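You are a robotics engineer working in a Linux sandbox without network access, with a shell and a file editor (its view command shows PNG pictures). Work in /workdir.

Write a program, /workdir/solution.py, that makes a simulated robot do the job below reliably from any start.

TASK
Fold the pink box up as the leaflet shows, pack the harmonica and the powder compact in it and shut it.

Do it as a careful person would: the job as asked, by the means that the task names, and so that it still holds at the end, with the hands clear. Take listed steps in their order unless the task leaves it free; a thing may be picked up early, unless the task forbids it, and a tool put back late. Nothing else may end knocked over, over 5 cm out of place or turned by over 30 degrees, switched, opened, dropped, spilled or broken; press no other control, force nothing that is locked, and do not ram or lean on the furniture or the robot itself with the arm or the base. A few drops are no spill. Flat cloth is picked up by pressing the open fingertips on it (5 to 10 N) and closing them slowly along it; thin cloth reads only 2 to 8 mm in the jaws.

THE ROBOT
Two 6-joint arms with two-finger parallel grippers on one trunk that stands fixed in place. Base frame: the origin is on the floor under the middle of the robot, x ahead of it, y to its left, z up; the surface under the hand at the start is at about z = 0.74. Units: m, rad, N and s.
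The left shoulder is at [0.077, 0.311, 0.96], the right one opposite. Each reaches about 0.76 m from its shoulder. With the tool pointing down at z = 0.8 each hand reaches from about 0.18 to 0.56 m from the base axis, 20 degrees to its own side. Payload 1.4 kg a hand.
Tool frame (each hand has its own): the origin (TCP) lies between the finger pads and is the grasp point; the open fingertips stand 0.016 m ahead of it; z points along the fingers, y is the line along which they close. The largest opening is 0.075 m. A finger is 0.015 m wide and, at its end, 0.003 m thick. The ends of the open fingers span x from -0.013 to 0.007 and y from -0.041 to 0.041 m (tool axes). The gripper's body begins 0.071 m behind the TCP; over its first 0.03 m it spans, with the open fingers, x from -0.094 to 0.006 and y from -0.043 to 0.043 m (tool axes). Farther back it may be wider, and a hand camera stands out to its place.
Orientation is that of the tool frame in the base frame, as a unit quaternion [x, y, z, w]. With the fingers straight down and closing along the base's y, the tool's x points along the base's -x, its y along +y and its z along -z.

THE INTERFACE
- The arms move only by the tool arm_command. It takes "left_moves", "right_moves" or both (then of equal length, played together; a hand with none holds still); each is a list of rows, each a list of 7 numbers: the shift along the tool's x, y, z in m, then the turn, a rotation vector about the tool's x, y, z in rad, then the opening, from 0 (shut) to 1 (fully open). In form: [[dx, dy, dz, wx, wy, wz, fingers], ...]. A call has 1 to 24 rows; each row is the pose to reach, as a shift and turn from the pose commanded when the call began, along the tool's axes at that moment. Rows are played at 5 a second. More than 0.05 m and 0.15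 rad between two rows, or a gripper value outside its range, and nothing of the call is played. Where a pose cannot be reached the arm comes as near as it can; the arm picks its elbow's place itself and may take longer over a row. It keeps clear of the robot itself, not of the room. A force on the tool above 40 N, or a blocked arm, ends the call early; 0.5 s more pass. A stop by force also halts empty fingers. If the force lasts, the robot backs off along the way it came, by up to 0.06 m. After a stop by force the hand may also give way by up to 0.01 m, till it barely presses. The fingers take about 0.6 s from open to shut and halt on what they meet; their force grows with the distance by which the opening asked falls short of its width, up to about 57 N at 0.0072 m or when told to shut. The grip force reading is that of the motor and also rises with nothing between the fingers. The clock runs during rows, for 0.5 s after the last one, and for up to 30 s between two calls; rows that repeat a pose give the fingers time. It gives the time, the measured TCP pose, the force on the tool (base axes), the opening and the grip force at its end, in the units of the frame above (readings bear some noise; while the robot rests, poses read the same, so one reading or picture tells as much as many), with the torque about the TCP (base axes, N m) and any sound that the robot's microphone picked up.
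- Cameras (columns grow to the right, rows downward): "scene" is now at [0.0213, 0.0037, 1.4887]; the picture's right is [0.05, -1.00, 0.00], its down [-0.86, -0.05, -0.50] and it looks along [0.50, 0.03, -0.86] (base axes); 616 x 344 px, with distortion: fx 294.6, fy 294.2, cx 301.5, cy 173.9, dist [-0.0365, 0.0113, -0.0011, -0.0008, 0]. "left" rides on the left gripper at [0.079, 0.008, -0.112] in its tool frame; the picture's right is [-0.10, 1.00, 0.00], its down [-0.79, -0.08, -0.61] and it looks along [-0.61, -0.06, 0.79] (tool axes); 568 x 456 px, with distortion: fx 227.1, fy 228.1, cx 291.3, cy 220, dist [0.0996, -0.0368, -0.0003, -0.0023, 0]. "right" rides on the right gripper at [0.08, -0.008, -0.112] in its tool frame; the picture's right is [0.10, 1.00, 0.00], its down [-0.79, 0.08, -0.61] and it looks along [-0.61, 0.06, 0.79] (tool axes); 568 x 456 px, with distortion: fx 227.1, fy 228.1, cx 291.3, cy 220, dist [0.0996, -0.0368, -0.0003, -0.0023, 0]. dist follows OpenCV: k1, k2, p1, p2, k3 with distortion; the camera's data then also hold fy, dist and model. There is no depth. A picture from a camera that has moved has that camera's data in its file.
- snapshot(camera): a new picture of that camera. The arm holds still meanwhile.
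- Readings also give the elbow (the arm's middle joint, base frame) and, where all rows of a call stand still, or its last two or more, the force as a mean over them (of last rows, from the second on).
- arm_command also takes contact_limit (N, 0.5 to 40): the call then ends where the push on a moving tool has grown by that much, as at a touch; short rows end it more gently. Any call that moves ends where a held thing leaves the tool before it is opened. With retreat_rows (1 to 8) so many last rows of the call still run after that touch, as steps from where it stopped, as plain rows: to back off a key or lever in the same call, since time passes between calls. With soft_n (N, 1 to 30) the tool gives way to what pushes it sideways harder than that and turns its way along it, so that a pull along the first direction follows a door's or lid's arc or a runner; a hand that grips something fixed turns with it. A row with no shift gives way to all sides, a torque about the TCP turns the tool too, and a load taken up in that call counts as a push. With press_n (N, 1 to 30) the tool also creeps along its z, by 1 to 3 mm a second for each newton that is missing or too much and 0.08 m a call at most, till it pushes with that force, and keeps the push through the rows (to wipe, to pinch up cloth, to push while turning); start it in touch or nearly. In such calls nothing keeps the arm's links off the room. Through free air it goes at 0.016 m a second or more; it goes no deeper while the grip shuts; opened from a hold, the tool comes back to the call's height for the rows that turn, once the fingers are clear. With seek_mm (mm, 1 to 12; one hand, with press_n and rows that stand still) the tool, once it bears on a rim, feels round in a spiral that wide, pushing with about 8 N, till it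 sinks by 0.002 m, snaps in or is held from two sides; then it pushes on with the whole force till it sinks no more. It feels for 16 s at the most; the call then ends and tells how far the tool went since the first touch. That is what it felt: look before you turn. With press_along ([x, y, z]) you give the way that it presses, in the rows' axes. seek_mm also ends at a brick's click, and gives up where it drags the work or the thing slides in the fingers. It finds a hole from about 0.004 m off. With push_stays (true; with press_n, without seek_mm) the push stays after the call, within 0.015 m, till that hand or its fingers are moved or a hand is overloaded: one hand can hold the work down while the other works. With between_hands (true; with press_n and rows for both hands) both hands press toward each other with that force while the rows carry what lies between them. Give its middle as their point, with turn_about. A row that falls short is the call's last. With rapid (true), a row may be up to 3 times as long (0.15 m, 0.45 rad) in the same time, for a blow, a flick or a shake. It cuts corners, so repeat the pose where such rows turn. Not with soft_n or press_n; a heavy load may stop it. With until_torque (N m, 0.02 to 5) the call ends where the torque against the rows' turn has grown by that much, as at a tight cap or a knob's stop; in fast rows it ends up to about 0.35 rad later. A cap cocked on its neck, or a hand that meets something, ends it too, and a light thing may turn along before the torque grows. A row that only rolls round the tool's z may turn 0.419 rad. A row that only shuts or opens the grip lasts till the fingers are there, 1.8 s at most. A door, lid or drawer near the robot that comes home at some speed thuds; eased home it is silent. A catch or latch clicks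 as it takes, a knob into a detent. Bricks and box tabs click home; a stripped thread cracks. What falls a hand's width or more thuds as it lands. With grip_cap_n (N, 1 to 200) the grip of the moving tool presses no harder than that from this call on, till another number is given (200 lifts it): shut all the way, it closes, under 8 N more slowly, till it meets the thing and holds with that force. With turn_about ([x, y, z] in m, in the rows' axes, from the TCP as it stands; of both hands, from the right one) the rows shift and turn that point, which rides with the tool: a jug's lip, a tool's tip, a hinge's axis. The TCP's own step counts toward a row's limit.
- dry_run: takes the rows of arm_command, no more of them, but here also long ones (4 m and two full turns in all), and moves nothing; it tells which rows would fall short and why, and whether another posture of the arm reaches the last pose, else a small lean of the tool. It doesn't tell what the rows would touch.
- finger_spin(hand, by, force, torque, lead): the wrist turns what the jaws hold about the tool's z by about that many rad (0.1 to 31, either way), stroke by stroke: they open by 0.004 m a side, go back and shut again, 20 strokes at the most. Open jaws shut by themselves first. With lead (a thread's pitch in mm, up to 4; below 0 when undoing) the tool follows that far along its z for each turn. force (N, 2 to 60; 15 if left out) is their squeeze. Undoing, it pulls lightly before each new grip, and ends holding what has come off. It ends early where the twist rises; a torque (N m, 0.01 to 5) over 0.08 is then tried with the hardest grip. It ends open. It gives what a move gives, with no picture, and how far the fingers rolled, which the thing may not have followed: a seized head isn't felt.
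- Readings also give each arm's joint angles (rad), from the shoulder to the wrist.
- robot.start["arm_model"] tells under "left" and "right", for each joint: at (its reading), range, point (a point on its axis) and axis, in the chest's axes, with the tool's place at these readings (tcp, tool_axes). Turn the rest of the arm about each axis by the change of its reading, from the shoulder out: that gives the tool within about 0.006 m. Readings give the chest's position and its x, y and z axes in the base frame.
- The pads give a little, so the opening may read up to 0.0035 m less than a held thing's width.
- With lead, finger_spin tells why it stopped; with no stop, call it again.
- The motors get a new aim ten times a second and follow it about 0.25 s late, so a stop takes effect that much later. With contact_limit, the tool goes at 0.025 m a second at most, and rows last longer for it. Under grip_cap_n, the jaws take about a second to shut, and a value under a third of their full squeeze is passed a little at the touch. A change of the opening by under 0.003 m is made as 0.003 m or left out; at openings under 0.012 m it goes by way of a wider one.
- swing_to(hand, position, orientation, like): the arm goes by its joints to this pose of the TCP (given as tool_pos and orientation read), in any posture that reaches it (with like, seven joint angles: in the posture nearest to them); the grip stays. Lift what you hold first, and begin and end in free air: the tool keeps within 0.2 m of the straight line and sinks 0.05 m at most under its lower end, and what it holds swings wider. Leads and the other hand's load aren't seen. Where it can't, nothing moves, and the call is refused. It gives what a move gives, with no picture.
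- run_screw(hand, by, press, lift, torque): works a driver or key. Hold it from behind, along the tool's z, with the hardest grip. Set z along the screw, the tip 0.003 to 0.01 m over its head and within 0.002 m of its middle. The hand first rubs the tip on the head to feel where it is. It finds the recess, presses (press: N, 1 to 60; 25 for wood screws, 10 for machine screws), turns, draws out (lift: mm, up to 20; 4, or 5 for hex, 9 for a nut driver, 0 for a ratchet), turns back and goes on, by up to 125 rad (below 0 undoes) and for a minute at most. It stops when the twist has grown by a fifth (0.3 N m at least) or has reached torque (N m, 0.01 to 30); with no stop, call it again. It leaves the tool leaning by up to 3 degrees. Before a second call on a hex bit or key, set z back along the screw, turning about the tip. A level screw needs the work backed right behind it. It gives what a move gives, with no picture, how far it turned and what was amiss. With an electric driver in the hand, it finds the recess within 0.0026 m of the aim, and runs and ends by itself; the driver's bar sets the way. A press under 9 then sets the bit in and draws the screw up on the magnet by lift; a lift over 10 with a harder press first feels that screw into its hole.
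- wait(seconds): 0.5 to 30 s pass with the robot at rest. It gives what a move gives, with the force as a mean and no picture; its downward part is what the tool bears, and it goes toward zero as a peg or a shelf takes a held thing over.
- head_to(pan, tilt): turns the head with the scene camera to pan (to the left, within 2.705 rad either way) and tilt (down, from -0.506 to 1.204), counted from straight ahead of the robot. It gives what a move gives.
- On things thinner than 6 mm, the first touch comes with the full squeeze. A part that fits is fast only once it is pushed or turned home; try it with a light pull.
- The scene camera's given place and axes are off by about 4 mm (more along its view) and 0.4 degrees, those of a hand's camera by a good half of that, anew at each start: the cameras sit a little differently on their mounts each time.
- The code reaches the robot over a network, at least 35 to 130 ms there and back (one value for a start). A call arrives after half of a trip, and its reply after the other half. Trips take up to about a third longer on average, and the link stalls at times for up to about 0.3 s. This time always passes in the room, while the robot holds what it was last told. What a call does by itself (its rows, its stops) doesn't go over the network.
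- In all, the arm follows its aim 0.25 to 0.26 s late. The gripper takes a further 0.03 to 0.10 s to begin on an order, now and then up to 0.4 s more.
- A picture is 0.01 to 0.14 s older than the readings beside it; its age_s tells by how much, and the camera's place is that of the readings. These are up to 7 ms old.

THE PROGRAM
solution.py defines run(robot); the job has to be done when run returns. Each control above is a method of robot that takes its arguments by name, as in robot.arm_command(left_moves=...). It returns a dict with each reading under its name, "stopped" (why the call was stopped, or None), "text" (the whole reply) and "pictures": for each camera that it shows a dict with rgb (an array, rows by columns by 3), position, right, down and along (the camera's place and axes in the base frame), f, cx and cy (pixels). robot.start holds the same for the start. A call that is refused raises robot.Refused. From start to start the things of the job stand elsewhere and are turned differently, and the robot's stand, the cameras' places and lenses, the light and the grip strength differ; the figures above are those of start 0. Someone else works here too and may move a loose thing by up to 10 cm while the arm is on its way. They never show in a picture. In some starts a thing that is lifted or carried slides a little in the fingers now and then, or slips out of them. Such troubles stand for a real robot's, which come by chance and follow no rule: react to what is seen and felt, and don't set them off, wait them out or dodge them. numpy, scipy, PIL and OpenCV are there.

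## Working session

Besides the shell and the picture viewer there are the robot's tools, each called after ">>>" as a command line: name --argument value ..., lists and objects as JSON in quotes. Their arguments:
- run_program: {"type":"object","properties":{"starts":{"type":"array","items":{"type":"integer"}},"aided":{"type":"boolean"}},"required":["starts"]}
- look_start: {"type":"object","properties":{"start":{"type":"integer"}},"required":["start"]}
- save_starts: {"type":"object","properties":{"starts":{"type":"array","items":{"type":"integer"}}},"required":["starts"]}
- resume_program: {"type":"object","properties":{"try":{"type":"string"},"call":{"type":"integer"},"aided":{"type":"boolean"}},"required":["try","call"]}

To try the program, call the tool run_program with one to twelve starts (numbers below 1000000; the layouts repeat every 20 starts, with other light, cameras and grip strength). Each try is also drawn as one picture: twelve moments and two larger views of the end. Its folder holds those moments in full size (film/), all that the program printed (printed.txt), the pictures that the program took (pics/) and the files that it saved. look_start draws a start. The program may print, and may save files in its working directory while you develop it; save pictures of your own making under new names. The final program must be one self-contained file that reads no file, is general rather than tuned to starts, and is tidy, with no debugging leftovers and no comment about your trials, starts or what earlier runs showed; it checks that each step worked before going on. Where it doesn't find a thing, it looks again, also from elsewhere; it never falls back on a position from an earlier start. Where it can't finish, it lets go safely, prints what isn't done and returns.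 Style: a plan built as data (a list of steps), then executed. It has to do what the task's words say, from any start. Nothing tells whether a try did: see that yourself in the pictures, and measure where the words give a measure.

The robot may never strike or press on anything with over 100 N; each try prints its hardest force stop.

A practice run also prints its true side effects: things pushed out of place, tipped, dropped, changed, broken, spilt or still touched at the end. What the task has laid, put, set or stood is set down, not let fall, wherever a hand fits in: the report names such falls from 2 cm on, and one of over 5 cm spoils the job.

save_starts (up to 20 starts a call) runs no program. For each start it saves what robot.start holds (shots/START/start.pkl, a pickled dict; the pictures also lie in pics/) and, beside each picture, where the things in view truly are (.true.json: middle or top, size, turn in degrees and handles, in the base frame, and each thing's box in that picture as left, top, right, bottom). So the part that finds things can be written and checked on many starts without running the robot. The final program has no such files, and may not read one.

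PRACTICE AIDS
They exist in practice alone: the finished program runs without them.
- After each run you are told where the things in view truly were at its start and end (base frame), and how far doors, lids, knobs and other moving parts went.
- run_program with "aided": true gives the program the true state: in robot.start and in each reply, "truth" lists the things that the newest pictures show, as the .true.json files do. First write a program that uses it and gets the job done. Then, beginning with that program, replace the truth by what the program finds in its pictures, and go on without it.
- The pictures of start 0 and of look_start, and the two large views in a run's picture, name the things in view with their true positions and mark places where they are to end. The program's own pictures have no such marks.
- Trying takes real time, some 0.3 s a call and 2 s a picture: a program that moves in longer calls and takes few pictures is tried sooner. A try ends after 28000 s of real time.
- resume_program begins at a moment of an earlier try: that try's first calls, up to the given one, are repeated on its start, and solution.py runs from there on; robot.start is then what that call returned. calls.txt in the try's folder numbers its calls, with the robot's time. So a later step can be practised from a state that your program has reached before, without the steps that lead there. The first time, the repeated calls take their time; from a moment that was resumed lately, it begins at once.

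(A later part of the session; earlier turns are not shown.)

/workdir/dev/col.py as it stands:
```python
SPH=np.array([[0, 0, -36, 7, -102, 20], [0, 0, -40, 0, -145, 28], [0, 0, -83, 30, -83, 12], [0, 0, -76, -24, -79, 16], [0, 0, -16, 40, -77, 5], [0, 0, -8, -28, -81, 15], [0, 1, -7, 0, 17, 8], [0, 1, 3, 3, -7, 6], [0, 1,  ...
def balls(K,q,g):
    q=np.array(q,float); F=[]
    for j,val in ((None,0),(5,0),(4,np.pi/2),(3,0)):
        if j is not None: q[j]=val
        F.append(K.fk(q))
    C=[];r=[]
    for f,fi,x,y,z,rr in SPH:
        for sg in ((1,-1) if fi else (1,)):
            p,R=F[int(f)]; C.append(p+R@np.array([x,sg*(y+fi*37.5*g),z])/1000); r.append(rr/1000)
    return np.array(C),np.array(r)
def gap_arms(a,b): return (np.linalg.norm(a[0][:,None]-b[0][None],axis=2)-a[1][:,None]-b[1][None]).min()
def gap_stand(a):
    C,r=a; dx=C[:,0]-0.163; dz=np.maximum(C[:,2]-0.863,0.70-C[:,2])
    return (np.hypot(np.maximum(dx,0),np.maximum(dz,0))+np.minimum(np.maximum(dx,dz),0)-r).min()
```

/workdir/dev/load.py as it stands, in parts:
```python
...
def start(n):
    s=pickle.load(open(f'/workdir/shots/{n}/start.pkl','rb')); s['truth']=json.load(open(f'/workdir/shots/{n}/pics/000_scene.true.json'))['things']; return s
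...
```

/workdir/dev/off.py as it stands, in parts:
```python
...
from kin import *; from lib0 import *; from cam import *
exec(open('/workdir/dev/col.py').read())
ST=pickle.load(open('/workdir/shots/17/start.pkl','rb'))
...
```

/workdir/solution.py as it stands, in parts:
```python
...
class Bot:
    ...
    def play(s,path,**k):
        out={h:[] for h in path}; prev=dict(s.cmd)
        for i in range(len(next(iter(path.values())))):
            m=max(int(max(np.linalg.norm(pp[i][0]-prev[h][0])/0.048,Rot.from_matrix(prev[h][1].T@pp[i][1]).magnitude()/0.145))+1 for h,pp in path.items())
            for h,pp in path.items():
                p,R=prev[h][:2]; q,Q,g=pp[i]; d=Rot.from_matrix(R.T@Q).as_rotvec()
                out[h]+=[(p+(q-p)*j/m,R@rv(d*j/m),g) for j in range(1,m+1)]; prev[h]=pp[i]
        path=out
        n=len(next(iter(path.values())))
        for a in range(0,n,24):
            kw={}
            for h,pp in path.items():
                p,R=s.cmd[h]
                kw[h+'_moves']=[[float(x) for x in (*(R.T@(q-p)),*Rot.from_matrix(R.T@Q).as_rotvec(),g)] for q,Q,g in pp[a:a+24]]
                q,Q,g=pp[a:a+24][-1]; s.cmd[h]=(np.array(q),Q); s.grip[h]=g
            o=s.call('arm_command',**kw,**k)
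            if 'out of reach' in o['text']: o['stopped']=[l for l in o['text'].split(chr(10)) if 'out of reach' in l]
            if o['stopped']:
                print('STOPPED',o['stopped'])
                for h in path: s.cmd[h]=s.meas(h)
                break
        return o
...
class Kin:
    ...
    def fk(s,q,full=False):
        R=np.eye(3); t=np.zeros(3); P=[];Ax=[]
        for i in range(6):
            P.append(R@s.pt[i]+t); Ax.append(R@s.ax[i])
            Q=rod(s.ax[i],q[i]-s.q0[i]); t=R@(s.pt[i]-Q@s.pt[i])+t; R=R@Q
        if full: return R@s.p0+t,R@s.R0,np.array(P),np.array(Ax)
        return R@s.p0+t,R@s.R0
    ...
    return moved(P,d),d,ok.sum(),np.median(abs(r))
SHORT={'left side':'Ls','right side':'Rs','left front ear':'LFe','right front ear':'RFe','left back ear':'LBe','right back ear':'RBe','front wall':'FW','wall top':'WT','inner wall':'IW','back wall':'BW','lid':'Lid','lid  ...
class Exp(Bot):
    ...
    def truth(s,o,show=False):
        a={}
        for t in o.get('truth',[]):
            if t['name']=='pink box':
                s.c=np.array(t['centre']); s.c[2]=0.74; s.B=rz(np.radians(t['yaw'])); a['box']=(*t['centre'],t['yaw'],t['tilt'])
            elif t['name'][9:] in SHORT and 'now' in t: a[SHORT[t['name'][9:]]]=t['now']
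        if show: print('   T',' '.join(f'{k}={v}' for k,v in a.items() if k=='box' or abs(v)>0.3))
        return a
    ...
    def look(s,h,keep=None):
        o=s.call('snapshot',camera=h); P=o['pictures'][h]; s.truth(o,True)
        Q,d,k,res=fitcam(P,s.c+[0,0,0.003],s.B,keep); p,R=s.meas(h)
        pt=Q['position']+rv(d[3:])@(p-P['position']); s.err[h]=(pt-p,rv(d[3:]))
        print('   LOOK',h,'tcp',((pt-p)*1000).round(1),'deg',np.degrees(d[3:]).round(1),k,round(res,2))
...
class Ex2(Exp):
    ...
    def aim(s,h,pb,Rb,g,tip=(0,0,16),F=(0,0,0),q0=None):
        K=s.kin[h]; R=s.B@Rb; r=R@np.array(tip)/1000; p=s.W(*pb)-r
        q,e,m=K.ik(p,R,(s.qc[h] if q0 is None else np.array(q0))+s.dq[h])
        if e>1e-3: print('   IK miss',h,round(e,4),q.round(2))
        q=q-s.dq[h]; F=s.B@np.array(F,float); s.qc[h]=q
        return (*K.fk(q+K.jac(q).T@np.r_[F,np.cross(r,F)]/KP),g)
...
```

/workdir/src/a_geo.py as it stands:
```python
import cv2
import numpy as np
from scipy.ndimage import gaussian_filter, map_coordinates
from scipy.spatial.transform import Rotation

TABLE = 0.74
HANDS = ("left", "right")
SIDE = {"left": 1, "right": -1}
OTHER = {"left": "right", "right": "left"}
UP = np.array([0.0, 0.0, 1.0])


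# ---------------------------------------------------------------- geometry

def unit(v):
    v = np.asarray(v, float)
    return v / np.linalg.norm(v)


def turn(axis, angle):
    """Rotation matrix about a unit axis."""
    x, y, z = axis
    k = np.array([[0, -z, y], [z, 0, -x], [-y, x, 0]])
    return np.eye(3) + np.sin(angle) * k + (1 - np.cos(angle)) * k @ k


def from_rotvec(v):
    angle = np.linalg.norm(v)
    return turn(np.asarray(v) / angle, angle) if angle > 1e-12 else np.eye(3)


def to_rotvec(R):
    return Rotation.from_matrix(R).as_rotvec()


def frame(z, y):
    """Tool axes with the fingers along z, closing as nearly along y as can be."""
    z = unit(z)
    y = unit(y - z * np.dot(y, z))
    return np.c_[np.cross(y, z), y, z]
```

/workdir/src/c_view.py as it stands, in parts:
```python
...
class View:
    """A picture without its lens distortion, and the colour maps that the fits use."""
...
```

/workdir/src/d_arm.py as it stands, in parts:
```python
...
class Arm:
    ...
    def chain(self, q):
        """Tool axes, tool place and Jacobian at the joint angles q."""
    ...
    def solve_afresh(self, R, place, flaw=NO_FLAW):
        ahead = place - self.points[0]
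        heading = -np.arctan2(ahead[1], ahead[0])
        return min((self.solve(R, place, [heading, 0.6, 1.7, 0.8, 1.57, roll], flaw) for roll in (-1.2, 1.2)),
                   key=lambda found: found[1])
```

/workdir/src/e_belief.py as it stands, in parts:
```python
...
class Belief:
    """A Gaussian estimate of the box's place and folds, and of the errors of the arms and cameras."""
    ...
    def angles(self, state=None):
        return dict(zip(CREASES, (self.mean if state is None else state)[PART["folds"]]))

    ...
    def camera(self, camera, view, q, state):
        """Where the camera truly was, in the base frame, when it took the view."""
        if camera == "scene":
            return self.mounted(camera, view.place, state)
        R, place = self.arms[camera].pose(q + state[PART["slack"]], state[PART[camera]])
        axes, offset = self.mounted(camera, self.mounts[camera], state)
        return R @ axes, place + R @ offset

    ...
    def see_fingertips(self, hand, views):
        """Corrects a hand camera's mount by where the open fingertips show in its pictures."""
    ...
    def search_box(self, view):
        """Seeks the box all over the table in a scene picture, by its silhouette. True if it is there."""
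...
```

View /workdir/v/a.png

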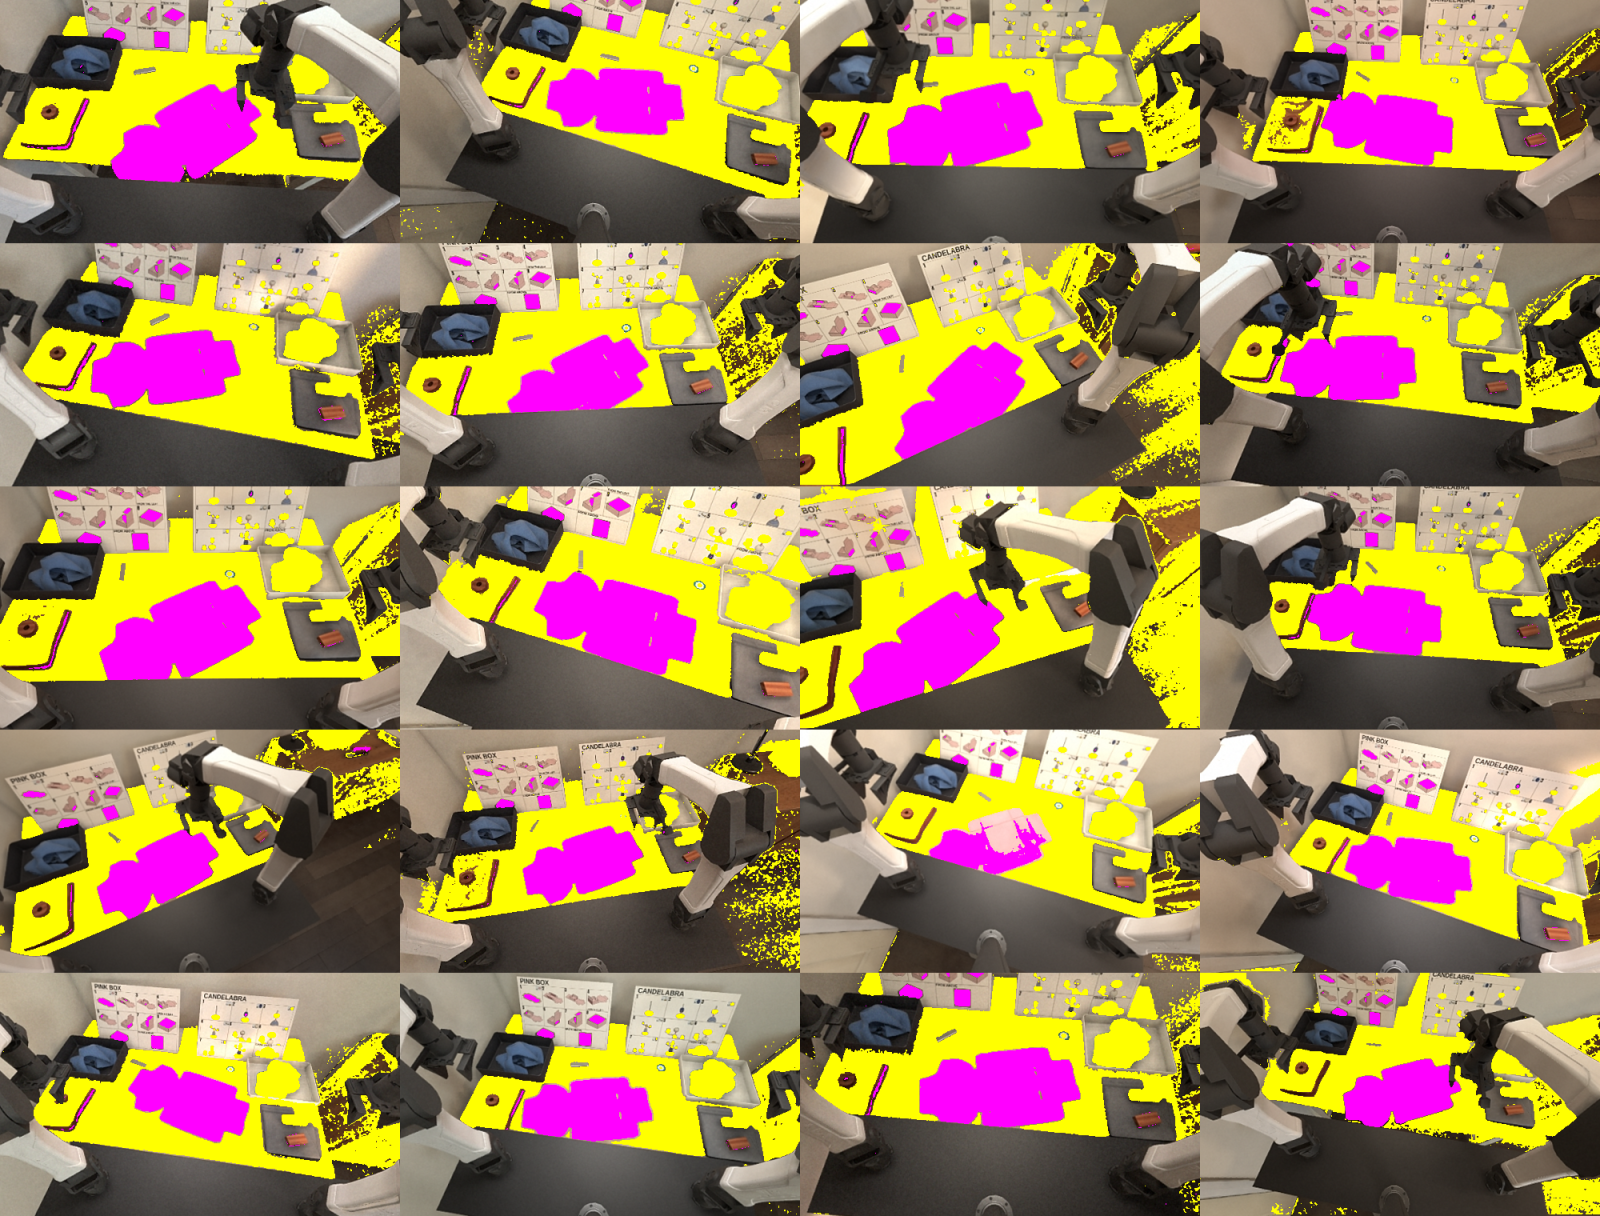

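```bash
cd /workdir && cat > src/f_hands.py <<'E'

# ---------------------------------------------------------------- moving the hands

WIDE = 75.0
TIP = 16.0


class Trouble(Exception):
    """A step did not work."""


@dataclass(frozen=True)
class Pose:
    """Where a hand is to be, in box axes and mm: its `point` (tool axes) is at `at` and pushes with `push` (N)."""
    at: tuple
    axes: np.ndarray
    gap: float = WIDE
    point: tuple = (0, 0, TIP)
    push: tuple = (0, 0, 0)

    def but(self, **changes):
        return replace(self, **changes)

    def shifted(self, shift):
        return self.but(at=np.add(self.at, shift), push=(0, 0, 0))

    def toward(self, other, share):
        def mix(a, b):
            return np.multiply(a, 1 - share) + np.multiply(b, share)
        return Pose(mix(self.at, other.at), self.axes @ from_rotvec(share * to_rotvec(self.axes.T @ other.axes)),
                    mix(self.gap, other.gap), mix(self.point, other.point), mix(self.push, other.push))


class Hands:
    """Drives the arms, making up for their flaws, their softness and their joints' friction."""

    def __init__(self, robot, belief):
        self.robot, self.belief, self.arms = robot, belief, belief.arms
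        self.reading = robot.start
        self.aim, self.goal, self.load, self.way, self.trim = {}, {}, {}, {}, {}
        self.opening = {hand: min(WIDE, self.gap(hand)) for hand in HANDS}
        for hand in HANDS:
            self.start_from_reading(hand)

    def start_from_reading(self, hand):
        self.aim[hand] = (Rotation.from_quat(self.reading[hand + "_orientation"]).as_matrix(),
                          np.array(self.reading[hand + "_tool_pos"]))
        self.goal[hand] = self.joints(hand)
        self.load[hand], self.way[hand], self.trim[hand] = np.zeros((3, 6))

    def joints(self, hand):
        return np.array(self.reading[hand + "_joint angles"])[JOINTS]

    def gap(self, hand):
        return self.reading[hand + "_finger_gap"] * 1000

    def pose(self, hand, point=(0, 0, TIP), q=None):
        """The pose that a hand has, or has at the joint readings q."""
        R, place = self.arms[hand].pose(self.joints(hand) if q is None else q, self.belief.flaw(hand))
        B, centre = self.belief.box()
        return Pose(B.T @ ((place - centre) * 1000 + R @ point), B.T @ R, self.opening[hand], point)

    def solve(self, hand, pose, seed=None):
        """Joint readings for a pose, the joint torques of its push, and the miss in mm."""
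        B, centre = self.belief.box()
        R, arm, flaw = B @ pose.axes, self.arms[hand], self.belief.flaw(hand)
        lever = R @ pose.point / 1000
        place = centre + B @ pose.at / 1000 - lever
        q, miss = arm.solve_afresh(R, place, flaw) if seed is None else arm.solve(R, place, seed, flaw)
        force = B @ pose.push
        return q, arm.chain(q)[2].T @ np.r_[force, np.cross(lever, force)], miss * 1000

    def play(self, hand, path, **options):
        """Runs a path of (joint readings, joint torques, opening in mm)."""
        arm, stops = self.arms[hand], []
        last = self.aim[hand]
        for q, load, gap in path:
            self.way[hand] = np.clip(self.way[hand] + (q - self.goal[hand]) / 0.002, -1, 1)
            self.goal[hand], self.load[hand], self.opening[hand] = q, load, float(np.clip(gap, 0, WIDE))
            command = q + load / STIFFNESS + FRICTION_LAG * self.way[hand] + self.trim[hand]
            R, place = arm.pose(np.clip(command, arm.low + 0.01, arm.high - 0.01))
            twist, shift = to_rotvec(last[0].T @ R), place - last[1]
            count = int(max(np.linalg.norm(shift) / 0.047, np.linalg.norm(twist) / 0.143)) + 1
            stops += [(last[0] @ from_rotvec(twist * k / count), last[1] + shift * k / count, self.opening[hand])
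                      for k in range(1, count + 1)]
            last = (R, place)
        for first in range(0, len(stops), 24):
            R, place = self.aim[hand]
            part = stops[first:first + 24]
            rows = [[*map(float, R.T @ (at - place)), *map(float, to_rotvec(R.T @ axes)), gap / WIDE]
                    for axes, at, gap in part]
            self.reading = self.robot.arm_command(**{hand + "_moves": rows}, **options)
            self.aim[hand] = part[-1][:2]
            if self.reading["stopped"]:
                self.start_from_reading(hand)
                raise Trouble(f"the {hand} arm was stopped: {self.reading['stopped']}")

    def move(self, hand, *poses, mm=25, degrees=7, rest=0, **options):
        """Goes straight from pose to pose, by at most so many mm and degrees a row, and rests for so many rows."""
        q, load, path = self.goal[hand], self.load[hand], []
        last = self.pose(hand, poses[0].point, q)
        for pose in poses:
            last = last.but(push=pose.push) if pose is poses[0] else last
            count = 1 + int(max(np.linalg.norm(np.subtract(pose.at, last.at)) / mm, abs(pose.gap - last.gap) / 20,
                                np.degrees(np.linalg.norm(to_rotvec(last.axes.T @ pose.axes))) / degrees,
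                                abs(self.solve(hand, pose.but(at=last.at, axes=last.axes), q)[1] - load).max() / 2))
            before = load
            for share in np.arange(1, count + 1) / count:
                between = last.toward(pose, share)
                q, load, miss = self.solve(hand, between, q)
                if miss > 15:
                    raise Trouble(f"a pose is out of the {hand} arm's reach")
                load = before + (load - before) * share if pose is poses[0] else load
                path.append((q, load, between.gap))
            last = pose
        self.play(hand, path + path[-1:] * rest, **options)

    def swing(self, hand, q, gap):
        """Goes by the joints, through free air."""
        count = 2 + int(abs(q - self.goal[hand]).max() / 0.11)
        self.trim[hand] = self.trim[hand] / 2
        self.play(hand, [(step, np.zeros(6), gap) for step in np.linspace(self.goal[hand], q, count + 1)[1:]])

    def travel(self, hand, pose):
        q, _, miss = self.solve(hand, pose)
        if miss > 15:
            raise Trouble(f"a pose is out of the {hand} arm's reach")
        self.swing(hand, q, pose.gap)

    def settle(self, hand, within=1.0):
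        """In free air, nudges the hand till it rests within so many mm of its goal."""
        for _ in range(3):
            miss = self.goal[hand] - self.joints(hand)
            if np.linalg.norm(self.arms[hand].chain(self.goal[hand])[2][:3] @ miss) * 1000 < within:
                return
            off = abs(miss) > 0.0012
            back = off & (miss * self.way[hand] < 0)
            self.trim[hand] = self.trim[hand] + off * miss - 0.6 * back * np.sign(miss) * FRICTION_LAG
            self.way[hand] = np.where(off, np.sign(miss), self.way[hand])
            self.play(hand, [(self.goal[hand], self.load[hand], self.opening[hand])])

    def park(self, hand):
        q, _ = self.arms[hand].solve_afresh(np.diag([-1.0, 1, -1]), np.array([0.3, SIDE[hand] * 0.36, 0.99]))
        if abs(q - self.goal[hand]).max() > 0.05:
            self.swing(hand, q, self.opening[hand])
E
sed -i '1i from dataclasses import dataclass, replace\n' src/a_geo.py
cat > src/g_job.py <<'E'

# ---------------------------------------------------------------- looking

U, V = np.eye(3)[:2]
# Poses from which a left hand looks at the flat blank: its shift from the blank's middle (m),
# its lean away from the arm's foot and to its left, and its roll (degrees).
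SURVEY = [((0.0, 0.09, 0.14), 0, 0, 0), ((0.07, 0.02, 0.07), 35, 0, 55), ((-0.03, 0.03, 0.07), 0, -30, 50),
          ((0.0, 0.0, 0.05), 0, 0, -10), ((0.03, 0.10, 0.07), 10, 25, -40), ((0.0, 0.06, 0.06), -5, -15, -70)]


def leaning(direction, degrees):
    """Points down, leant by so many degrees toward a level direction."""
    return np.sin(np.radians(degrees)) * unit(direction) - np.cos(np.radians(degrees)) * UP


class Job:
    """The robot, what it believes, and its ways to look."""

    def __init__(self, robot):
        self.robot = robot
        self.belief = Belief(robot.start)
        self.hands = Hands(robot, self.belief)

    def picture(self, camera):
        return View(self.robot.snapshot(camera=camera)["pictures"][camera])

    def look(self, camera, widest=10):
        """Updates the belief from a new picture. Returns the edge samples that it shows."""
        self.view = self.picture(camera)
        return self.belief.see(camera, self.view, None if camera == "scene" else self.hands.joints(camera), widest)


def find_box(job):
    for hand in HANDS:
        job.hands.park(hand)
    for pan, tilt in ((0, 1.1), (0.35, 1.0), (-0.35, 1.0)):
        job.hands.reading = job.robot.head_to(pan=pan, tilt=tilt)
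        view = job.picture("scene")
        if job.belief.search_box(view) and len(job.belief.see("scene", view, None, 6)):
            return
    raise Trouble("the box is not to be seen")


def calibrate(job, hand):
    """Learns an arm's flaws and its camera's mount by looking at the flat blank from several sides."""
    side, views, good = SIDE[hand], [], 0
    for shift, out, across, roll in SURVEY:
        B, centre = job.belief.box()
        at = np.r_[np.clip(centre[:2], (0.33, -0.03), (0.37, 0.03)), TABLE] + np.multiply(shift, (1, side, 1))
        ahead = unit((at - job.belief.arms[hand].points[0]) * (1, 1, 0))
        left = np.cross(UP, ahead)
        z = np.tan(np.radians(out)) * ahead + side * np.tan(np.radians(across)) * left - UP
        axes = frame(z, left) @ turn(UP, side * np.radians(roll))
        job.hands.travel(hand, Pose(B.T @ (at - centre) * 1000, B.T @ axes))
        good += len(job.look(hand, 32 if good < 2 else 16)) > 0
        views.append(job.view)
    job.belief.see_fingertips(hand, views)
    job.hands.park(hand)
    if good < 4:
        raise Trouble(f"the {hand} camera does not see the blank")
E
cat > dev/wrap.py <<'E'

# ================================================================ DEV WRAPPER
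import pickle, glob, time, traceback
exec(open('/workdir/dev/col.py').read().replace('K.fk(q)','K(q)'))
np.set_printoptions(precision=1, suppress=True, linewidth=200, legacy='1.25')
MOCK=globals().get('MOCK',False)
TRUE={'side+':'right side','side-':'left side','front ear+':'right front ear','front ear-':'left front ear','back ear+':'right back ear','back ear-':'left back ear','front':'front wall','rim':'wall top','inner':'inner wall','back':'back wall','lid':'lid','flap':'lid flap','wing+':'right lid wing','wing-':'left lid wing'}
BRIEF={n:n.replace('front ear','fe').replace('back ear','be').replace('side','s').replace('wing','w') for n in TRUE}
class Spy:
    def __init__(s,robot,n=0): s.robot=robot; s.start=robot.start; s.Refused=robot.Refused; s.n=n; s.truth=robot.start.get('truth',[]); s.log=[]
    def __getattr__(s,name):
        def f(**k):
            o=getattr(s.robot,name)(**k); s.n+=1
            if name=='snapshot': s.truth=o.get('truth',[])
            for l in o.get('text','').split('\n'):
                if any(w in l for w in ('sound','heard','out of reach','meet','click','thud')): print(f'  #{s.n} !',l[:150])
            if o.get('stopped'): print(f'  #{s.n} STOP',o['stopped'][:150])
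            s.last=o; return o
        return f
def true_state(truth):
    a={}; box=None
    for t in truth:
        if t['name']=='pink box': box=t
        for n,tn in TRUE.items():
            if t['name']=='pink box '+tn: a[n]=t['now']
    return box,a
def tell(job,tag='',est=True):
    box,a=true_state(job.robot.truth); b=job.belief; e=b.angles(); s=f'#{job.robot.n} {tag}'
    if box: s+=f" box({box['centre'][0]*1000:.0f},{box['centre'][1]*1000:.0f},{box['yaw']:.0f}"+(f",tilt{box['tilt']}" if box['tilt'] else '')+')'
    if box and est: s+=' err'+str((b.mean[:3]-[*box['centre'][:2],np.radians(box['yaw'])])*[1000,1000,57.3])
    old=job.__dict__.setdefault('told',{})
    for n in a:
        if abs(a[n]-old.get(n,0))>1.5 or est and abs(a[n]-e[n])>4: s+=f' {BRIEF[n]}={a[n]:.0f}'+(f'/{e[n]:.0f}' if est else ''); old[n]=a[n]
    print(s)
def peek(job,tag='',cam='scene'):
    if not MOCK: job.robot.snapshot(camera=cam); tell(job,tag,False)
def where(job,h,tag='',point=(0,0,16)):
    H=job.hands; p=H.pose(h,point); g=H.pose(h,point,H.goal[h])
    if not MOCK: print(f'#{job.robot.n} {tag} {h[0]} at',p.at,'off',p.at-g.at,'F',job.belief.box()[0].T@H.reading[h+'_force'],f"gap {H.gap(h):.1f} g{H.reading[h+'_grip_force']:.0f}")
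QUIET=False
_see=Belief.see
def see(self,camera,view,q,widest):
    prior=(self.mean.copy(),self.cov.copy()); ag=_see(self,camera,view,q,widest)
    JOB.robot.log.append(dict(n=JOB.robot.n,camera=camera,q=q,prior=prior,mean=self.mean.copy(),agree=ag,widest=widest,truth=JOB.robot.truth))
    if not QUIET or not len(ag): tell(JOB,f'{camera[0]}{self.quality}'+('' if len(ag) else ' REJECTED'))
    return ag
Belief.see=see
def hand_points(g):
    P=[(x,s*(g/2+t),z) for s in(-1,1) for z in(8,0,-15,-30,-42) for x in(6,np.interp(-z,[-16,15,30,42],[-6,-35,-55,-94])) for t in(0,3+(16-z)*.364*(x>0))]
    return np.array(P+[(x,y,z) for x in(6,-94) for y in(-43,43) for z in(-55,-100)]+[(x,y,z) for x in(62,100) for y in(-21,21) for z in(-100,-130)],float)
WORST={}
def check(H,hand,path):
    def bl(h,q,g): return balls(lambda q:H.arms[h].pose(q,H.belief.flaw(h))[::-1],q,g/75)
    o=bl(OTHER[hand],H.goal[OTHER[hand]],H.opening[OTHER[hand]])
    for q,load,g in path:
        b=bl(hand,q,g); R,p=H.arms[hand].pose(q,H.belief.flaw(hand)); arm=H.arms[hand]; c=q+load/STIFFNESS
        for k,v in(('arms',gap_arms(b,o)*1000),('stand',gap_stand(b)*1000),('table',min((hand_points(g)@R.T)[:,2].min()+(p[2]-TABLE)*1000+8,(b[0][-7:,2]-b[1][-7:]-TABLE).min()*1000)),('limit',min((c-arm.low).min(),(arm.high-c).min())*573)):
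            WORST[k]=min(WORST.get(k,999),round(v))
if MOCK:
    _play=Hands.play
    def play(self,hand,path,**k): check(self,hand,path); return _play(self,hand,path,**k)
    Hands.play=play
    _solve=Hands.solve
    def solve(self,hand,pose,seed=None):
        r=_solve(self,hand,pose,seed); WORST['miss']=min(WORST.get('miss',999),-round(r[2])); return r
    Hands.solve=solve
    Job.picture=lambda s,c:None
    Job.look=lambda s,c,widest=10,**k:setattr(s,'view',None) or np.arange(len(EDGE_PANEL))
    Belief.see=lambda *a:np.arange(len(EDGE_PANEL)); Belief.see_fingertips=lambda *a:None
    def search(self,view): t=true_state(JOB.robot.truth)[0]; self.mean[:3]=[*t['centre'][:2],np.radians(t['yaw'])]; return True
    Belief.search_box=search
def save_state(job,i):
    H=job.hands
    pickle.dump(dict(i=i,start=job.first,mean=job.belief.mean,cov=job.belief.cov,H={k:getattr(H,k) for k in('aim','goal','load','way','trim','opening','reading')},
        job={k:v for k,v in job.__dict__.items() if k not in('robot','belief','hands','view','first')}),open(f'state_{job.robot.n}.pkl','wb'))
def dev_run(robot,plan,resume=None,first=None):
    global JOB
    spy=Spy(robot); i0=0
    if resume and not MOCK:
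        S=pickle.load(open(f'/workdir/runs/{resume[0]}/state_{resume[1]}.pkl','rb')); spy.start=S['start']; spy.n=resume[1]; i0=S['i'] if first is None else first
    JOB=job=Job(spy); job.first=spy.start
    if resume and not MOCK:
        job.belief.mean,job.belief.cov=S['mean'],S['cov']; job.hands.__dict__.update(S['H']); job.__dict__.update(S['job'])
    try:
        for i in range(i0,len(plan)):
            what,step,*args=plan[i]; WORST.clear()
            if not MOCK: print(f'== {i} {what} @{spy.n} t={job.hands.reading["clock"]}'); save_state(job,i)
            step(job,*args)
            if MOCK: bad={k:v for k,v in WORST.items() if v<{'miss':-1}.get(k,10)}; bad and print('  ',i,what,bad)
        if not MOCK: print(f'== end @{spy.n} t={job.hands.reading["clock"]}'); save_state(job,len(plan))
    except Exception as e:
        print('FAILED in',what,repr(e),WORST if MOCK else '')
        if not isinstance(e,Trouble): print(traceback.format_exc()[-700:])
    if not MOCK: pickle.dump(spy.log,open('looks.pkl','wb'))
E
cat > dev/mock.py <<'E'
import sys,pickle,json,numpy as np,os
from scipy.spatial.transform import Rotation as Rot
sys.path.insert(0,'/workdir/dev')
class Refused(Exception): pass
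class Mock:
    Refused=Refused
    def __init__(s,n,G):
        s.G=G; s.start=pickle.load(open(f'/workdir/shots/{n}/start.pkl','rb'))
        s.start['truth']=json.load(open(f'/workdir/shots/{n}/pics/000_scene.true.json'))['things']
        s.o={k:v for k,v in s.start.items() if k not in('pictures','arm_model')}; s.o['stopped']=None; s.o['text']=''; s.n=0; s.rows=0
    def arm_command(s,left_moves=None,right_moves=None,**k):
        s.n+=1; H=s.G['JOB'].hands
        for h,m in(('left',left_moves),('right',right_moves)):
            if not m: continue
            s.rows+=len(m); assert len(m)<=24; a=np.zeros(7); a[[0,1,3,4,5,6]]=H.goal[h]; s.o[h+'_joint angles']=list(a); s.o[h+'_finger_gap']=H.opening[h]/1000
        return dict(s.o)
    def wait(s,seconds): s.n+=1; return dict(s.o)
    def head_to(s,pan,tilt): s.n+=1; return dict(s.o)
    def snapshot(s,camera): s.n+=1; return dict(pictures={camera:None},truth=s.start['truth'],text='',stopped=None)
if __name__=='__main__':
    os.makedirs('/tmp/mock',exist_ok=True); os.chdir('/tmp/mock'); import types; M=types.ModuleType('sol'); sys.modules['sol']=M; G=M.__dict__; G['MOCK']=True; exec(compile(open('/workdir/solution.py').read(),'/workdir/solution.py','exec'),G)
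    for n in sys.argv[1:]: r=Mock(int(n),G); G['run'](r); print('start',n,'calls',r.n,'rows',r.rows)
E
cat > dev/mk.sh <<'E'
#!/bin/bash
cd /workdir; cat src/*.py dev/wrap.py "$@" > solution.py
E
cat > dev/x1.py <<'E'
def touch(job,h):
    H=job.hands
    for u,v in ((60,40*SIDE[h]),(-50,30*SIDE[h])):
        ax=frame(-UP,U*SIDE[h]); p=Pose((u,v,3),ax,0)
        H.travel(h,p.shifted((0,0,70))); H.move(h,p.shifted((0,0,10))); where(job,h,'raw'); H.settle(h); where(job,h,'settled')
        H.move(h,p.but(push=(0,0,-8)),mm=4); where(job,h,'touch'); H.move(h,p.shifted((0,0,70)))
    H.park(h)
def run(robot):
    dev_run(robot,[("find",find_box),("cal",calibrate,'left'),("cal",calibrate,'right'),('touch',touch,'left'),('touch',touch,'right')])
E
dev/mk.sh dev/x1.py; OMP_NUM_THREADS=1 python3 dev/mock.py 10 7 6 16
```

```text
start 10 calls 35 rows 273
FAILED in touch Trouble("a pose is out of the right arm's reach") {'miss': -33}
start 7 calls 26 rows 210
start 6 calls 35 rows 274
   4 touch {'miss': -4}
start 16 calls 35 rows 278
```

>>> run_program --starts '[10]' --aided true

```text
start 10: the program ran to its end; ended at 94 s after 60 calls; force stops 0; side effects: none; picture: runs/022_start10/film.png
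truly, at the start (base frame, m): pink box middle [0.351, 0.054, 0.741], turned 23.0 degrees; harmonica middle [0.589, 0.187, 0.749], turned -7.0 degrees; pink box inside top [0.35, 0.056, 0.743], turned 23.0 degrees; powder compact middle [0.608, -0.156, 0.748], turned -63.0 degrees; cedar ring middle [0.335, 0.505, 0.79], turned -81.0 degrees; folded orange t-shirt middle [0.336, 0.51, 0.771], turned -89.0 degrees; folded red t-shirt middle [0.335, 0.502, 0.75], turned -91.0 degrees; pink box left front ear middle [0.29, -0.084, 0.741], turned to -0.0 degrees (shut 90.0, open 0.0); pink box wall top middle [0.406, -0.074, 0.741], turned to -0.0 degrees (shut 90.0, open 0.0); pink box inner wall middle [0.419, -0.104, 0.741], turned to -0.0 degrees (shut 90.0, open 0.0); pink box front wall middle [0.393, -0.044, 0.741], turned to -0.0 degrees (shut 90.0, open 0.0); pink box left side middle [0.249, 0.01, 0.741], turned to -0.0 degrees (shut 90.0, open 0.0); pink box right front ear middle [0.494, 0.004, 0.741], turned to -0.0 degrees (shut 90.0, open 0.0); pink box lid flap middle [0.232, 0.333, 0.741], turned to 0.0 degrees (shut 90.0, open 0.0); pink box left back ear middle [0.209, 0.105, 0.741], turned to 0.0 degrees (shut 90.0, open 0.0); blue shorts middle [0.571, 0.48, 0.775], its own corners (two of the hem, then the upper outer ends) [[0.522, 0.496, 0.745], [0.564, 0.38, 0.745], [0.605, 0.428, 0.745], [0.602, 0.473, 0.745]], the middle of its top edge [0.665, 0.509, 0.749], 26% lying open
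truly, at the end (base frame, m): pink box middle [0.351, 0.054, 0.741], turned 23.0 degrees; harmonica middle [0.589, 0.187, 0.749], turned -7.0 degrees; pink box inside top [0.35, 0.056, 0.743], turned 23.0 degrees; powder compact middle [0.608, -0.156, 0.748], turned -63.0 degrees; cedar block middle [0.295, -0.435, 0.779], turned -73.0 degrees; brush middle [0.37, -0.435, 0.784], turned -88.0 degrees; folded grey shorts middle [0.336, -0.432, 0.763], turned -89.0 degrees; cedar ring middle [0.335, 0.505, 0.79], turned -81.0 degrees; folded black shorts middle [0.323, -0.442, 0.747], turned -91.0 degrees; pink box lid flap middle [0.231, 0.333, 0.741], turned to 0.0 degrees (shut 90.0, open 0.0); folded orange t-shirt middle [0.336, 0.51, 0.771], turned -89.0 degrees; pink box right lid wing middle [0.359, 0.287, 0.742], turned to 0.0 degrees (shut 90.0, open 0.0); pink box lid middle [0.269, 0.245, 0.742], turned to -0.0 degrees (shut 90.0, open 0.0); folded red t-shirt middle [0.335, 0.502, 0.75], turned -91.0 degrees; pink box left lid wing middle [0.177, 0.209, 0.742], turned to 0.0 degrees (shut 90.0, open 0.0); pink box right back ear middle [0.413, 0.192, 0.742], turned to 0.1 degrees (shut 90.0, open 0.0)
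truly, parts that move: pink box left front ear turns from 90 (shut) to 0 (open) degrees: -0 at the start, -0 to -0 on the way, 0 at the end; pink box wall top turns from 90 (shut) to 0 (open) degrees: -0 at the start, -0 to -0 on the way, -0 at the end; pink box inner wall turns from 90 (shut) to 0 (open) degrees: -0 at the start, -0 to -0 on the way, -0 at the end; pink box front wall turns from 90 (shut) to 0 (open) degrees: -0 at the start, -0 to -0 on the way, 0 at the end; pink box left side turns from 90 (shut) to 0 (open) degrees: -0 at the start, -0 to 0.1 on the way, 0.1 at the end; pink box right front ear turns from 90 (shut) to 0 (open) degrees: -0 at the start, -0 to -0 on the way, 0 at the end; pink box lid flap turns from 90 (shut) to 0 (open) degrees: 0 at the start, 0 to 0 on the way, 0 at the end; pink box left back ear turns from 90 (shut) to 0 (open) degrees: 0 at the start, 0 to 0 on the way, 0 at the end
== 0 find @0 t=0.0
#4 s(438, 597) box(351,54,23) err[-0.8 -6.5  0.3]
== 1 cal @4 t=5.5
#6 l(287, 351) box(351,54,23) err[ 3.  -5.1  0.2]
#8 l(151, 216) box(351,54,23) err[ 2.5 -4.6  0.2]
#10 l(163, 293) box(351,54,23) err[ 2.9 -4.3  0.2]
#12 l(199, 282) box(351,54,23) err[ 3.5 -4.9  0.2]
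#14 l(170, 213) box(351,54,23) err[ 3.8 -4.5  0.1]
#16 l(219, 349) box(351,54,23) err[ 3.7 -4.3  0.1]
== 2 cal @17 t=26.8
#19 r(261, 510) box(351,54,23) err[ 0.8 -3.9 -0.1]
#21 r(212, 335) box(351,54,23) err[ 1.4 -4.8  0.1]
#23 r(158, 318) box(351,54,23) err[ 1.  -5.2  0. ]
#25 r(200, 329) box(351,54,23) err[ 0.8 -5.5  0. ]
#27 r(126, 180) box(351,54,23) err[ 0.9 -5.4  0. ]
#29 r(148, 274) box(351,54,23) err[ 1.1 -5.3  0.1]
== 3 touch @30 t=47.9
#32 raw l at [58.  38.6 13.8] off [-2.  -1.4  0.8] F [ 0.1 -0.3  1.2] gap 0.0 g39
#35 settled l at [60.5 40.6 12.9] off [ 0.5  0.6 -0.1] F [-0.5 -0.6 -1.7] gap 0.0 g39
#36 touch l at [60.  39.2  2.9] off [ 0.  -0.8 -0.1] F [-3.4  2.  11.3] gap 0.0 g39
#39 raw l at [-51.5  31.4  12.1] off [-1.5  1.4 -0.9] F [-0.6  3.9  1.8] gap 0.0 g39
#42 settled l at [-49.2  29.6  13.8] off [ 0.8 -0.4  0.8] F [-0.8  1.3 -0.9] gap 0.0 g39
#43 touch l at [-49.4  28.6   3.8] off [ 0.6 -1.4  0.8] F [-1.6  2.9 12.6] gap 0.0 g39
== 4 touch @45 t=68.4
#47 raw r at [ 58.8 -40.4  14.1] off [-1.2 -0.4  1.1] F [2.8 1.3 1.3] gap 0.0 g37
#50 settled r at [ 56.1 -43.1   7. ] off [-4.  -3.1 -6. ] F [-1.6 -0.3  1. ] gap 0.0 g37
#51 touch r at [ 55.  -41.2   4.1] off [-5.  -1.2  1.1] F [ 1.2  1.2 11.9] gap 0.0 g37
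#54 raw r at [-52.3 -31.8  11.3] off [-2.3 -1.8 -1.7] F [0.4 1.  0.7] gap 0.0 g37
#57 settled r at [-51.2 -29.9  12.5] off [-1.2  0.1 -0.5] F [ 1.3  0.8 -0.2] gap 0.0 g37
#58 touch r at [-56.5 -29.5   2.8] off [-6.5  0.5 -0.2] F [-0.4 -0.8 12.8] gap 0.0 g37
== end @60 t=94.4
```

```bash
cd /workdir && cat > dev/x2.py <<'E'
def steps(job,h):
    H=job.hands; arm=H.arms[h]
    H.travel(h,Pose((30,40*SIDE[h],60),frame(-UP,U*SIDE[h]))); q0=H.goal[h].copy(); FRICTION_LAG[:]=0; out=[]
    for d in [-40,0,4,8,12,16,12,8,4,0,-4,-8,-12,-16,-20,-24,-20,-16,-12,-8,-4,0,0,0,40,0]:
        q=q0+d/1000; H.play(h,[(q,np.zeros(6),75)]); out.append((d,*((H.joints(h)-q0)*1000).round().astype(int)))
    print(np.array(out).T)
    H.park(h)
def run(robot):
    dev_run(robot,[('s',steps,'right'),('s',steps,'left')],('022_start10',30),0)
E
dev/mk.sh dev/x2.py; OMP_NUM_THREADS=1 python3 dev/mock.py 10; sed -n 28,34p runs/022_start10/calls.txt | cut -c1-200
```

```text
[[-40   0   4   8  12  16  12   8   4   0  -4  -8 -12 -16 -20 -24 -20 -16 -12  -8  -4   0   0   0  40   0]
 [-40   0   4   8  12  16  12   8   4   0  -4  -8 -12 -16 -20 -24 -20 -16 -12  -8  -4   0   0   0  40   0]
 [-40   0   4   8  12  16  12   8   4   0  -4  -8 -12 -16 -20 -24 -20 -16 -12  -8  -4   0   0   0  40   0]
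 [-40   0   4   8  12  16  12   8   4   0  -4  -8 -12 -16 -20 -24 -20 -16 -12  -8  -4   0   0   0  40   0]
 [-40   0   4   8  12  16  12   8   4   0  -4  -8 -12 -16 -20 -24 -20 -16 -12  -8  -4   0   0   0  40   0]
 [-40   0   4   8  12  16  12   8   4   0  -4  -8 -12 -16 -20 -24 -20 -16 -12  -8  -4   0   0   0  40   0]
 [-40   0   4   8  12  16  12   8   4   0  -4  -8 -12 -16 -20 -24 -20 -16 -12  -8  -4   0   0   0  40   0]]
   0 s {'stand': -87}
[[-40   0   4   8  12  16  12   8   4   0  -4  -8 -12 -16 -20 -24 -20 -16 -12  -8  -4   0   0   0  40   0]
 [-40   0   4   8  12  16  12   8   4   0  -4  -8 -12 -16 -20 -24 -20 -16 -12  -8  -4   0   0   0  40   0]
 [-40   0   4   8  12  16  12   8   4   0  -4  -8 -12 -16 -20 -24 -20 -16 -12  -8  -4   0   0   0  40   0]
 [-40   0   4   8  12  16  12   8   4   0  -4  -8 -12 -16 -20 -24 -20 -16 -12  -8  -4   0   0   0  40   0]
 [-40   0   4   8  12  16  12   8   4   0  -4  -8 -12 -16 -20 -24 -20 -16 -12  -8  -4   0   0   0  40   0]
 [-40   0   4   8  12  16  12   8   4   0  -4  -8 -12 -16 -20 -24 -20 -16 -12  -8  -4   0   0   0  40   0]
 [-40   0   4   8  12  16  12   8   4   0  -4  -8 -12 -16 -20 -24 -20 -16 -12  -8  -4   0   0   0  40   0]]
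   1 s {'stand': -87}
start 10 calls 56 rows 125
28 44.3 s arm_command
29 44.4 s snapshot
30 47.9 s arm_command
31 51.8 s arm_command
32 53.0 s arm_command
33 53.8 s arm_command
34 54.8 s arm_command
```

>>> resume_program --try "022_start10" --call 30 --aided true

```text
start 10: the program ran to its end; ended at 106 s after 56 calls; force stops 0; side effects: none; picture: runs/023_start10/film.png
truly, at the start (base frame, m): pink box middle [0.351, 0.054, 0.741], turned 23.0 degrees; harmonica middle [0.589, 0.187, 0.749], turned -7.0 degrees; pink box inside top [0.35, 0.056, 0.743], turned 23.0 degrees; powder compact middle [0.608, -0.156, 0.748], turned -63.0 degrees; cedar ring middle [0.335, 0.505, 0.79], turned -81.0 degrees; folded orange t-shirt middle [0.336, 0.51, 0.771], turned -89.0 degrees; folded red t-shirt middle [0.335, 0.502, 0.75], turned -91.0 degrees; pink box left front ear middle [0.29, -0.084, 0.741], turned to -0.0 degrees (shut 90.0, open 0.0); pink box wall top middle [0.406, -0.074, 0.741], turned to -0.0 degrees (shut 90.0, open 0.0); pink box inner wall middle [0.419, -0.104, 0.741], turned to -0.0 degrees (shut 90.0, open 0.0); pink box front wall middle [0.393, -0.044, 0.741], turned to -0.0 degrees (shut 90.0, open 0.0); pink box left side middle [0.249, 0.01, 0.741], turned to -0.0 degrees (shut 90.0, open 0.0); pink box right front ear middle [0.494, 0.004, 0.741], turned to -0.0 degrees (shut 90.0, open 0.0); pink box lid flap middle [0.232, 0.333, 0.741], turned to 0.0 degrees (shut 90.0, open 0.0); pink box left back ear middle [0.209, 0.105, 0.741], turned to 0.0 degrees (shut 90.0, open 0.0); blue shorts middle [0.571, 0.48, 0.775], its own corners (two of the hem, then the upper outer ends) [[0.522, 0.496,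 0.745], [0.564, 0.38, 0.745], [0.605, 0.428, 0.745], [0.602, 0.473, 0.745]], the middle of its top edge [0.665, 0.509, 0.749], 26% lying open
truly, at the end (base frame, m): pink box middle [0.351, 0.054, 0.741], turned 23.0 degrees; harmonica middle [0.589, 0.187, 0.749], turned -7.0 degrees; pink box inside top [0.35, 0.056, 0.743], turned 23.0 degrees; powder compact middle [0.608, -0.156, 0.748], turned -63.0 degrees; cedar block middle [0.295, -0.435, 0.779], turned -73.0 degrees; brush middle [0.37, -0.435, 0.784], turned -88.0 degrees; folded grey shorts middle [0.336, -0.432, 0.763], turned -89.0 degrees; cedar ring middle [0.335, 0.505, 0.79], turned -81.0 degrees; folded black shorts middle [0.323, -0.442, 0.747], turned -91.0 degrees; pink box lid flap middle [0.232, 0.333, 0.741], turned to 0.0 degrees (shut 90.0, open 0.0); pink box right lid wing middle [0.359, 0.287, 0.741], turned to 0.0 degrees (shut 90.0, open 0.0); folded orange t-shirt middle [0.336, 0.51, 0.771], turned -89.0 degrees; pink box lid middle [0.269, 0.245, 0.741], turned to -0.0 degrees (shut 90.0, open 0.0); folded red t-shirt middle [0.335, 0.502, 0.75], turned -91.0 degrees; pink box left lid wing middle [0.177, 0.209, 0.741], turned to 0.0 degrees (shut 90.0, open 0.0); pink box right back ear middle [0.413, 0.192, 0.741], turned to 0.0 degrees (shut 90.0, open 0.0)
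truly, parts that move: pink box left front ear turns from 90 (shut) to 0 (open) degrees: -0 at the start, -0 to -0 on the way, -0 at the end; pink box wall top turns from 90 (shut) to 0 (open) degrees: -0 at the start, -0 to -0 on the way, -0 at the end; pink box inner wall turns from 90 (shut) to 0 (open) degrees: -0 at the start, -0 to -0 on the way, -0 at the end; pink box front wall turns from 90 (shut) to 0 (open) degrees: -0 at the start, -0 to -0 on the way, -0 at the end; pink box left side turns from 90 (shut) to 0 (open) degrees: -0 at the start, -0 to -0 on the way, -0 at the end; pink box right front ear turns from 90 (shut) to 0 (open) degrees: -0 at the start, -0 to -0 on the way, -0 at the end; pink box lid flap turns from 90 (shut) to 0 (open) degrees: 0 at the start, 0 to 0 on the way, 0 at the end; pink box left back ear turns from 90 (shut) to 0 (open) degrees: 0 at the start, 0 to 0 on the way, 0 at the end
== 0 s @30 t=47.9
[[-40   0   4   8  12  16  12   8   4   0  -4  -8 -12 -16 -20 -24 -20 -16 -12  -8  -4   0   0   0  40   0]
 [-37  -7  -4   3  10  14  12  10   7   3   3  -2  -7 -11 -14 -16 -16 -14 -13  -9  -9  -4  -4  -4  42   5]
 [-22 -22 -20 -10  -6   1  -1   1   1   1   1  -1  -4  -4  -4 -11 -15 -15 -15 -15 -15 -13 -13 -13  36  20]
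 [-33  30  30  21  21  21  25  16   6   6   6   0  -5 -10 -28 -17 -10 -10  -1  -1  -1  -1  -1  -1  23   6]
 [-35 -15 -14   2   4   9   2   9   7   0  -8 -12 -15 -15  -8 -26 -26 -24 -15 -12  -5  -1  -1  -1  46  11]
 [-37  -9  -4  -2   8  11  10  11   8   3   3  -2  -6 -11 -16 -16 -16 -15 -15 -13  -9  -9  -9  -9  31   6]
 [-35  -6  -4   0   6  10  13  13  12   1   0  -2  -6  -7  -9 -18 -18 -18 -11 -11  -9  -6  -6  -6  36   3]]
== 1 s @58 t=79.4
[[-40   0   4   8  12  16  12   8   4   0  -4  -8 -12 -16 -20 -24 -20 -16 -12  -8  -4   0   0   0  40   0]
 [-34  -4   1   5   8  10  10  10   6   5  -1  -4  -6 -11 -16 -23 -20 -18 -15  -9  -4  -2  -2  -2  36   5]
 [-32 -23 -11  -2  -1   3   6   6   6   5   6   5   5   3  -4  -9  -9  -9  -9  -9  -9  -9  -9  -9  29  15]
 [-21   7   9   9  17  21  21  17  10   7  -4 -12 -14 -19 -17 -19 -19 -19 -14 -12  -7  -2   0   0  44  21]
 [-37  -9   2   7   7  10   9   9   9  -2   5  -2  -4  -7 -19 -19 -19 -16 -18 -11  -9  -7  -7  -7  28  -5]
 [-35  -3  -3   2   7   7  11   9   4   4   0  -5  -5 -14 -15 -22 -21 -21 -17 -10  -7  -5  -5  -5  34   4]
 [-34  -9   3   6   8  10  12  12   8   6   5  -6  -6 -11 -15 -18 -18 -18 -16 -13  -8  -6  -6  -6  34   5]]
== end @86 t=105.8
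```

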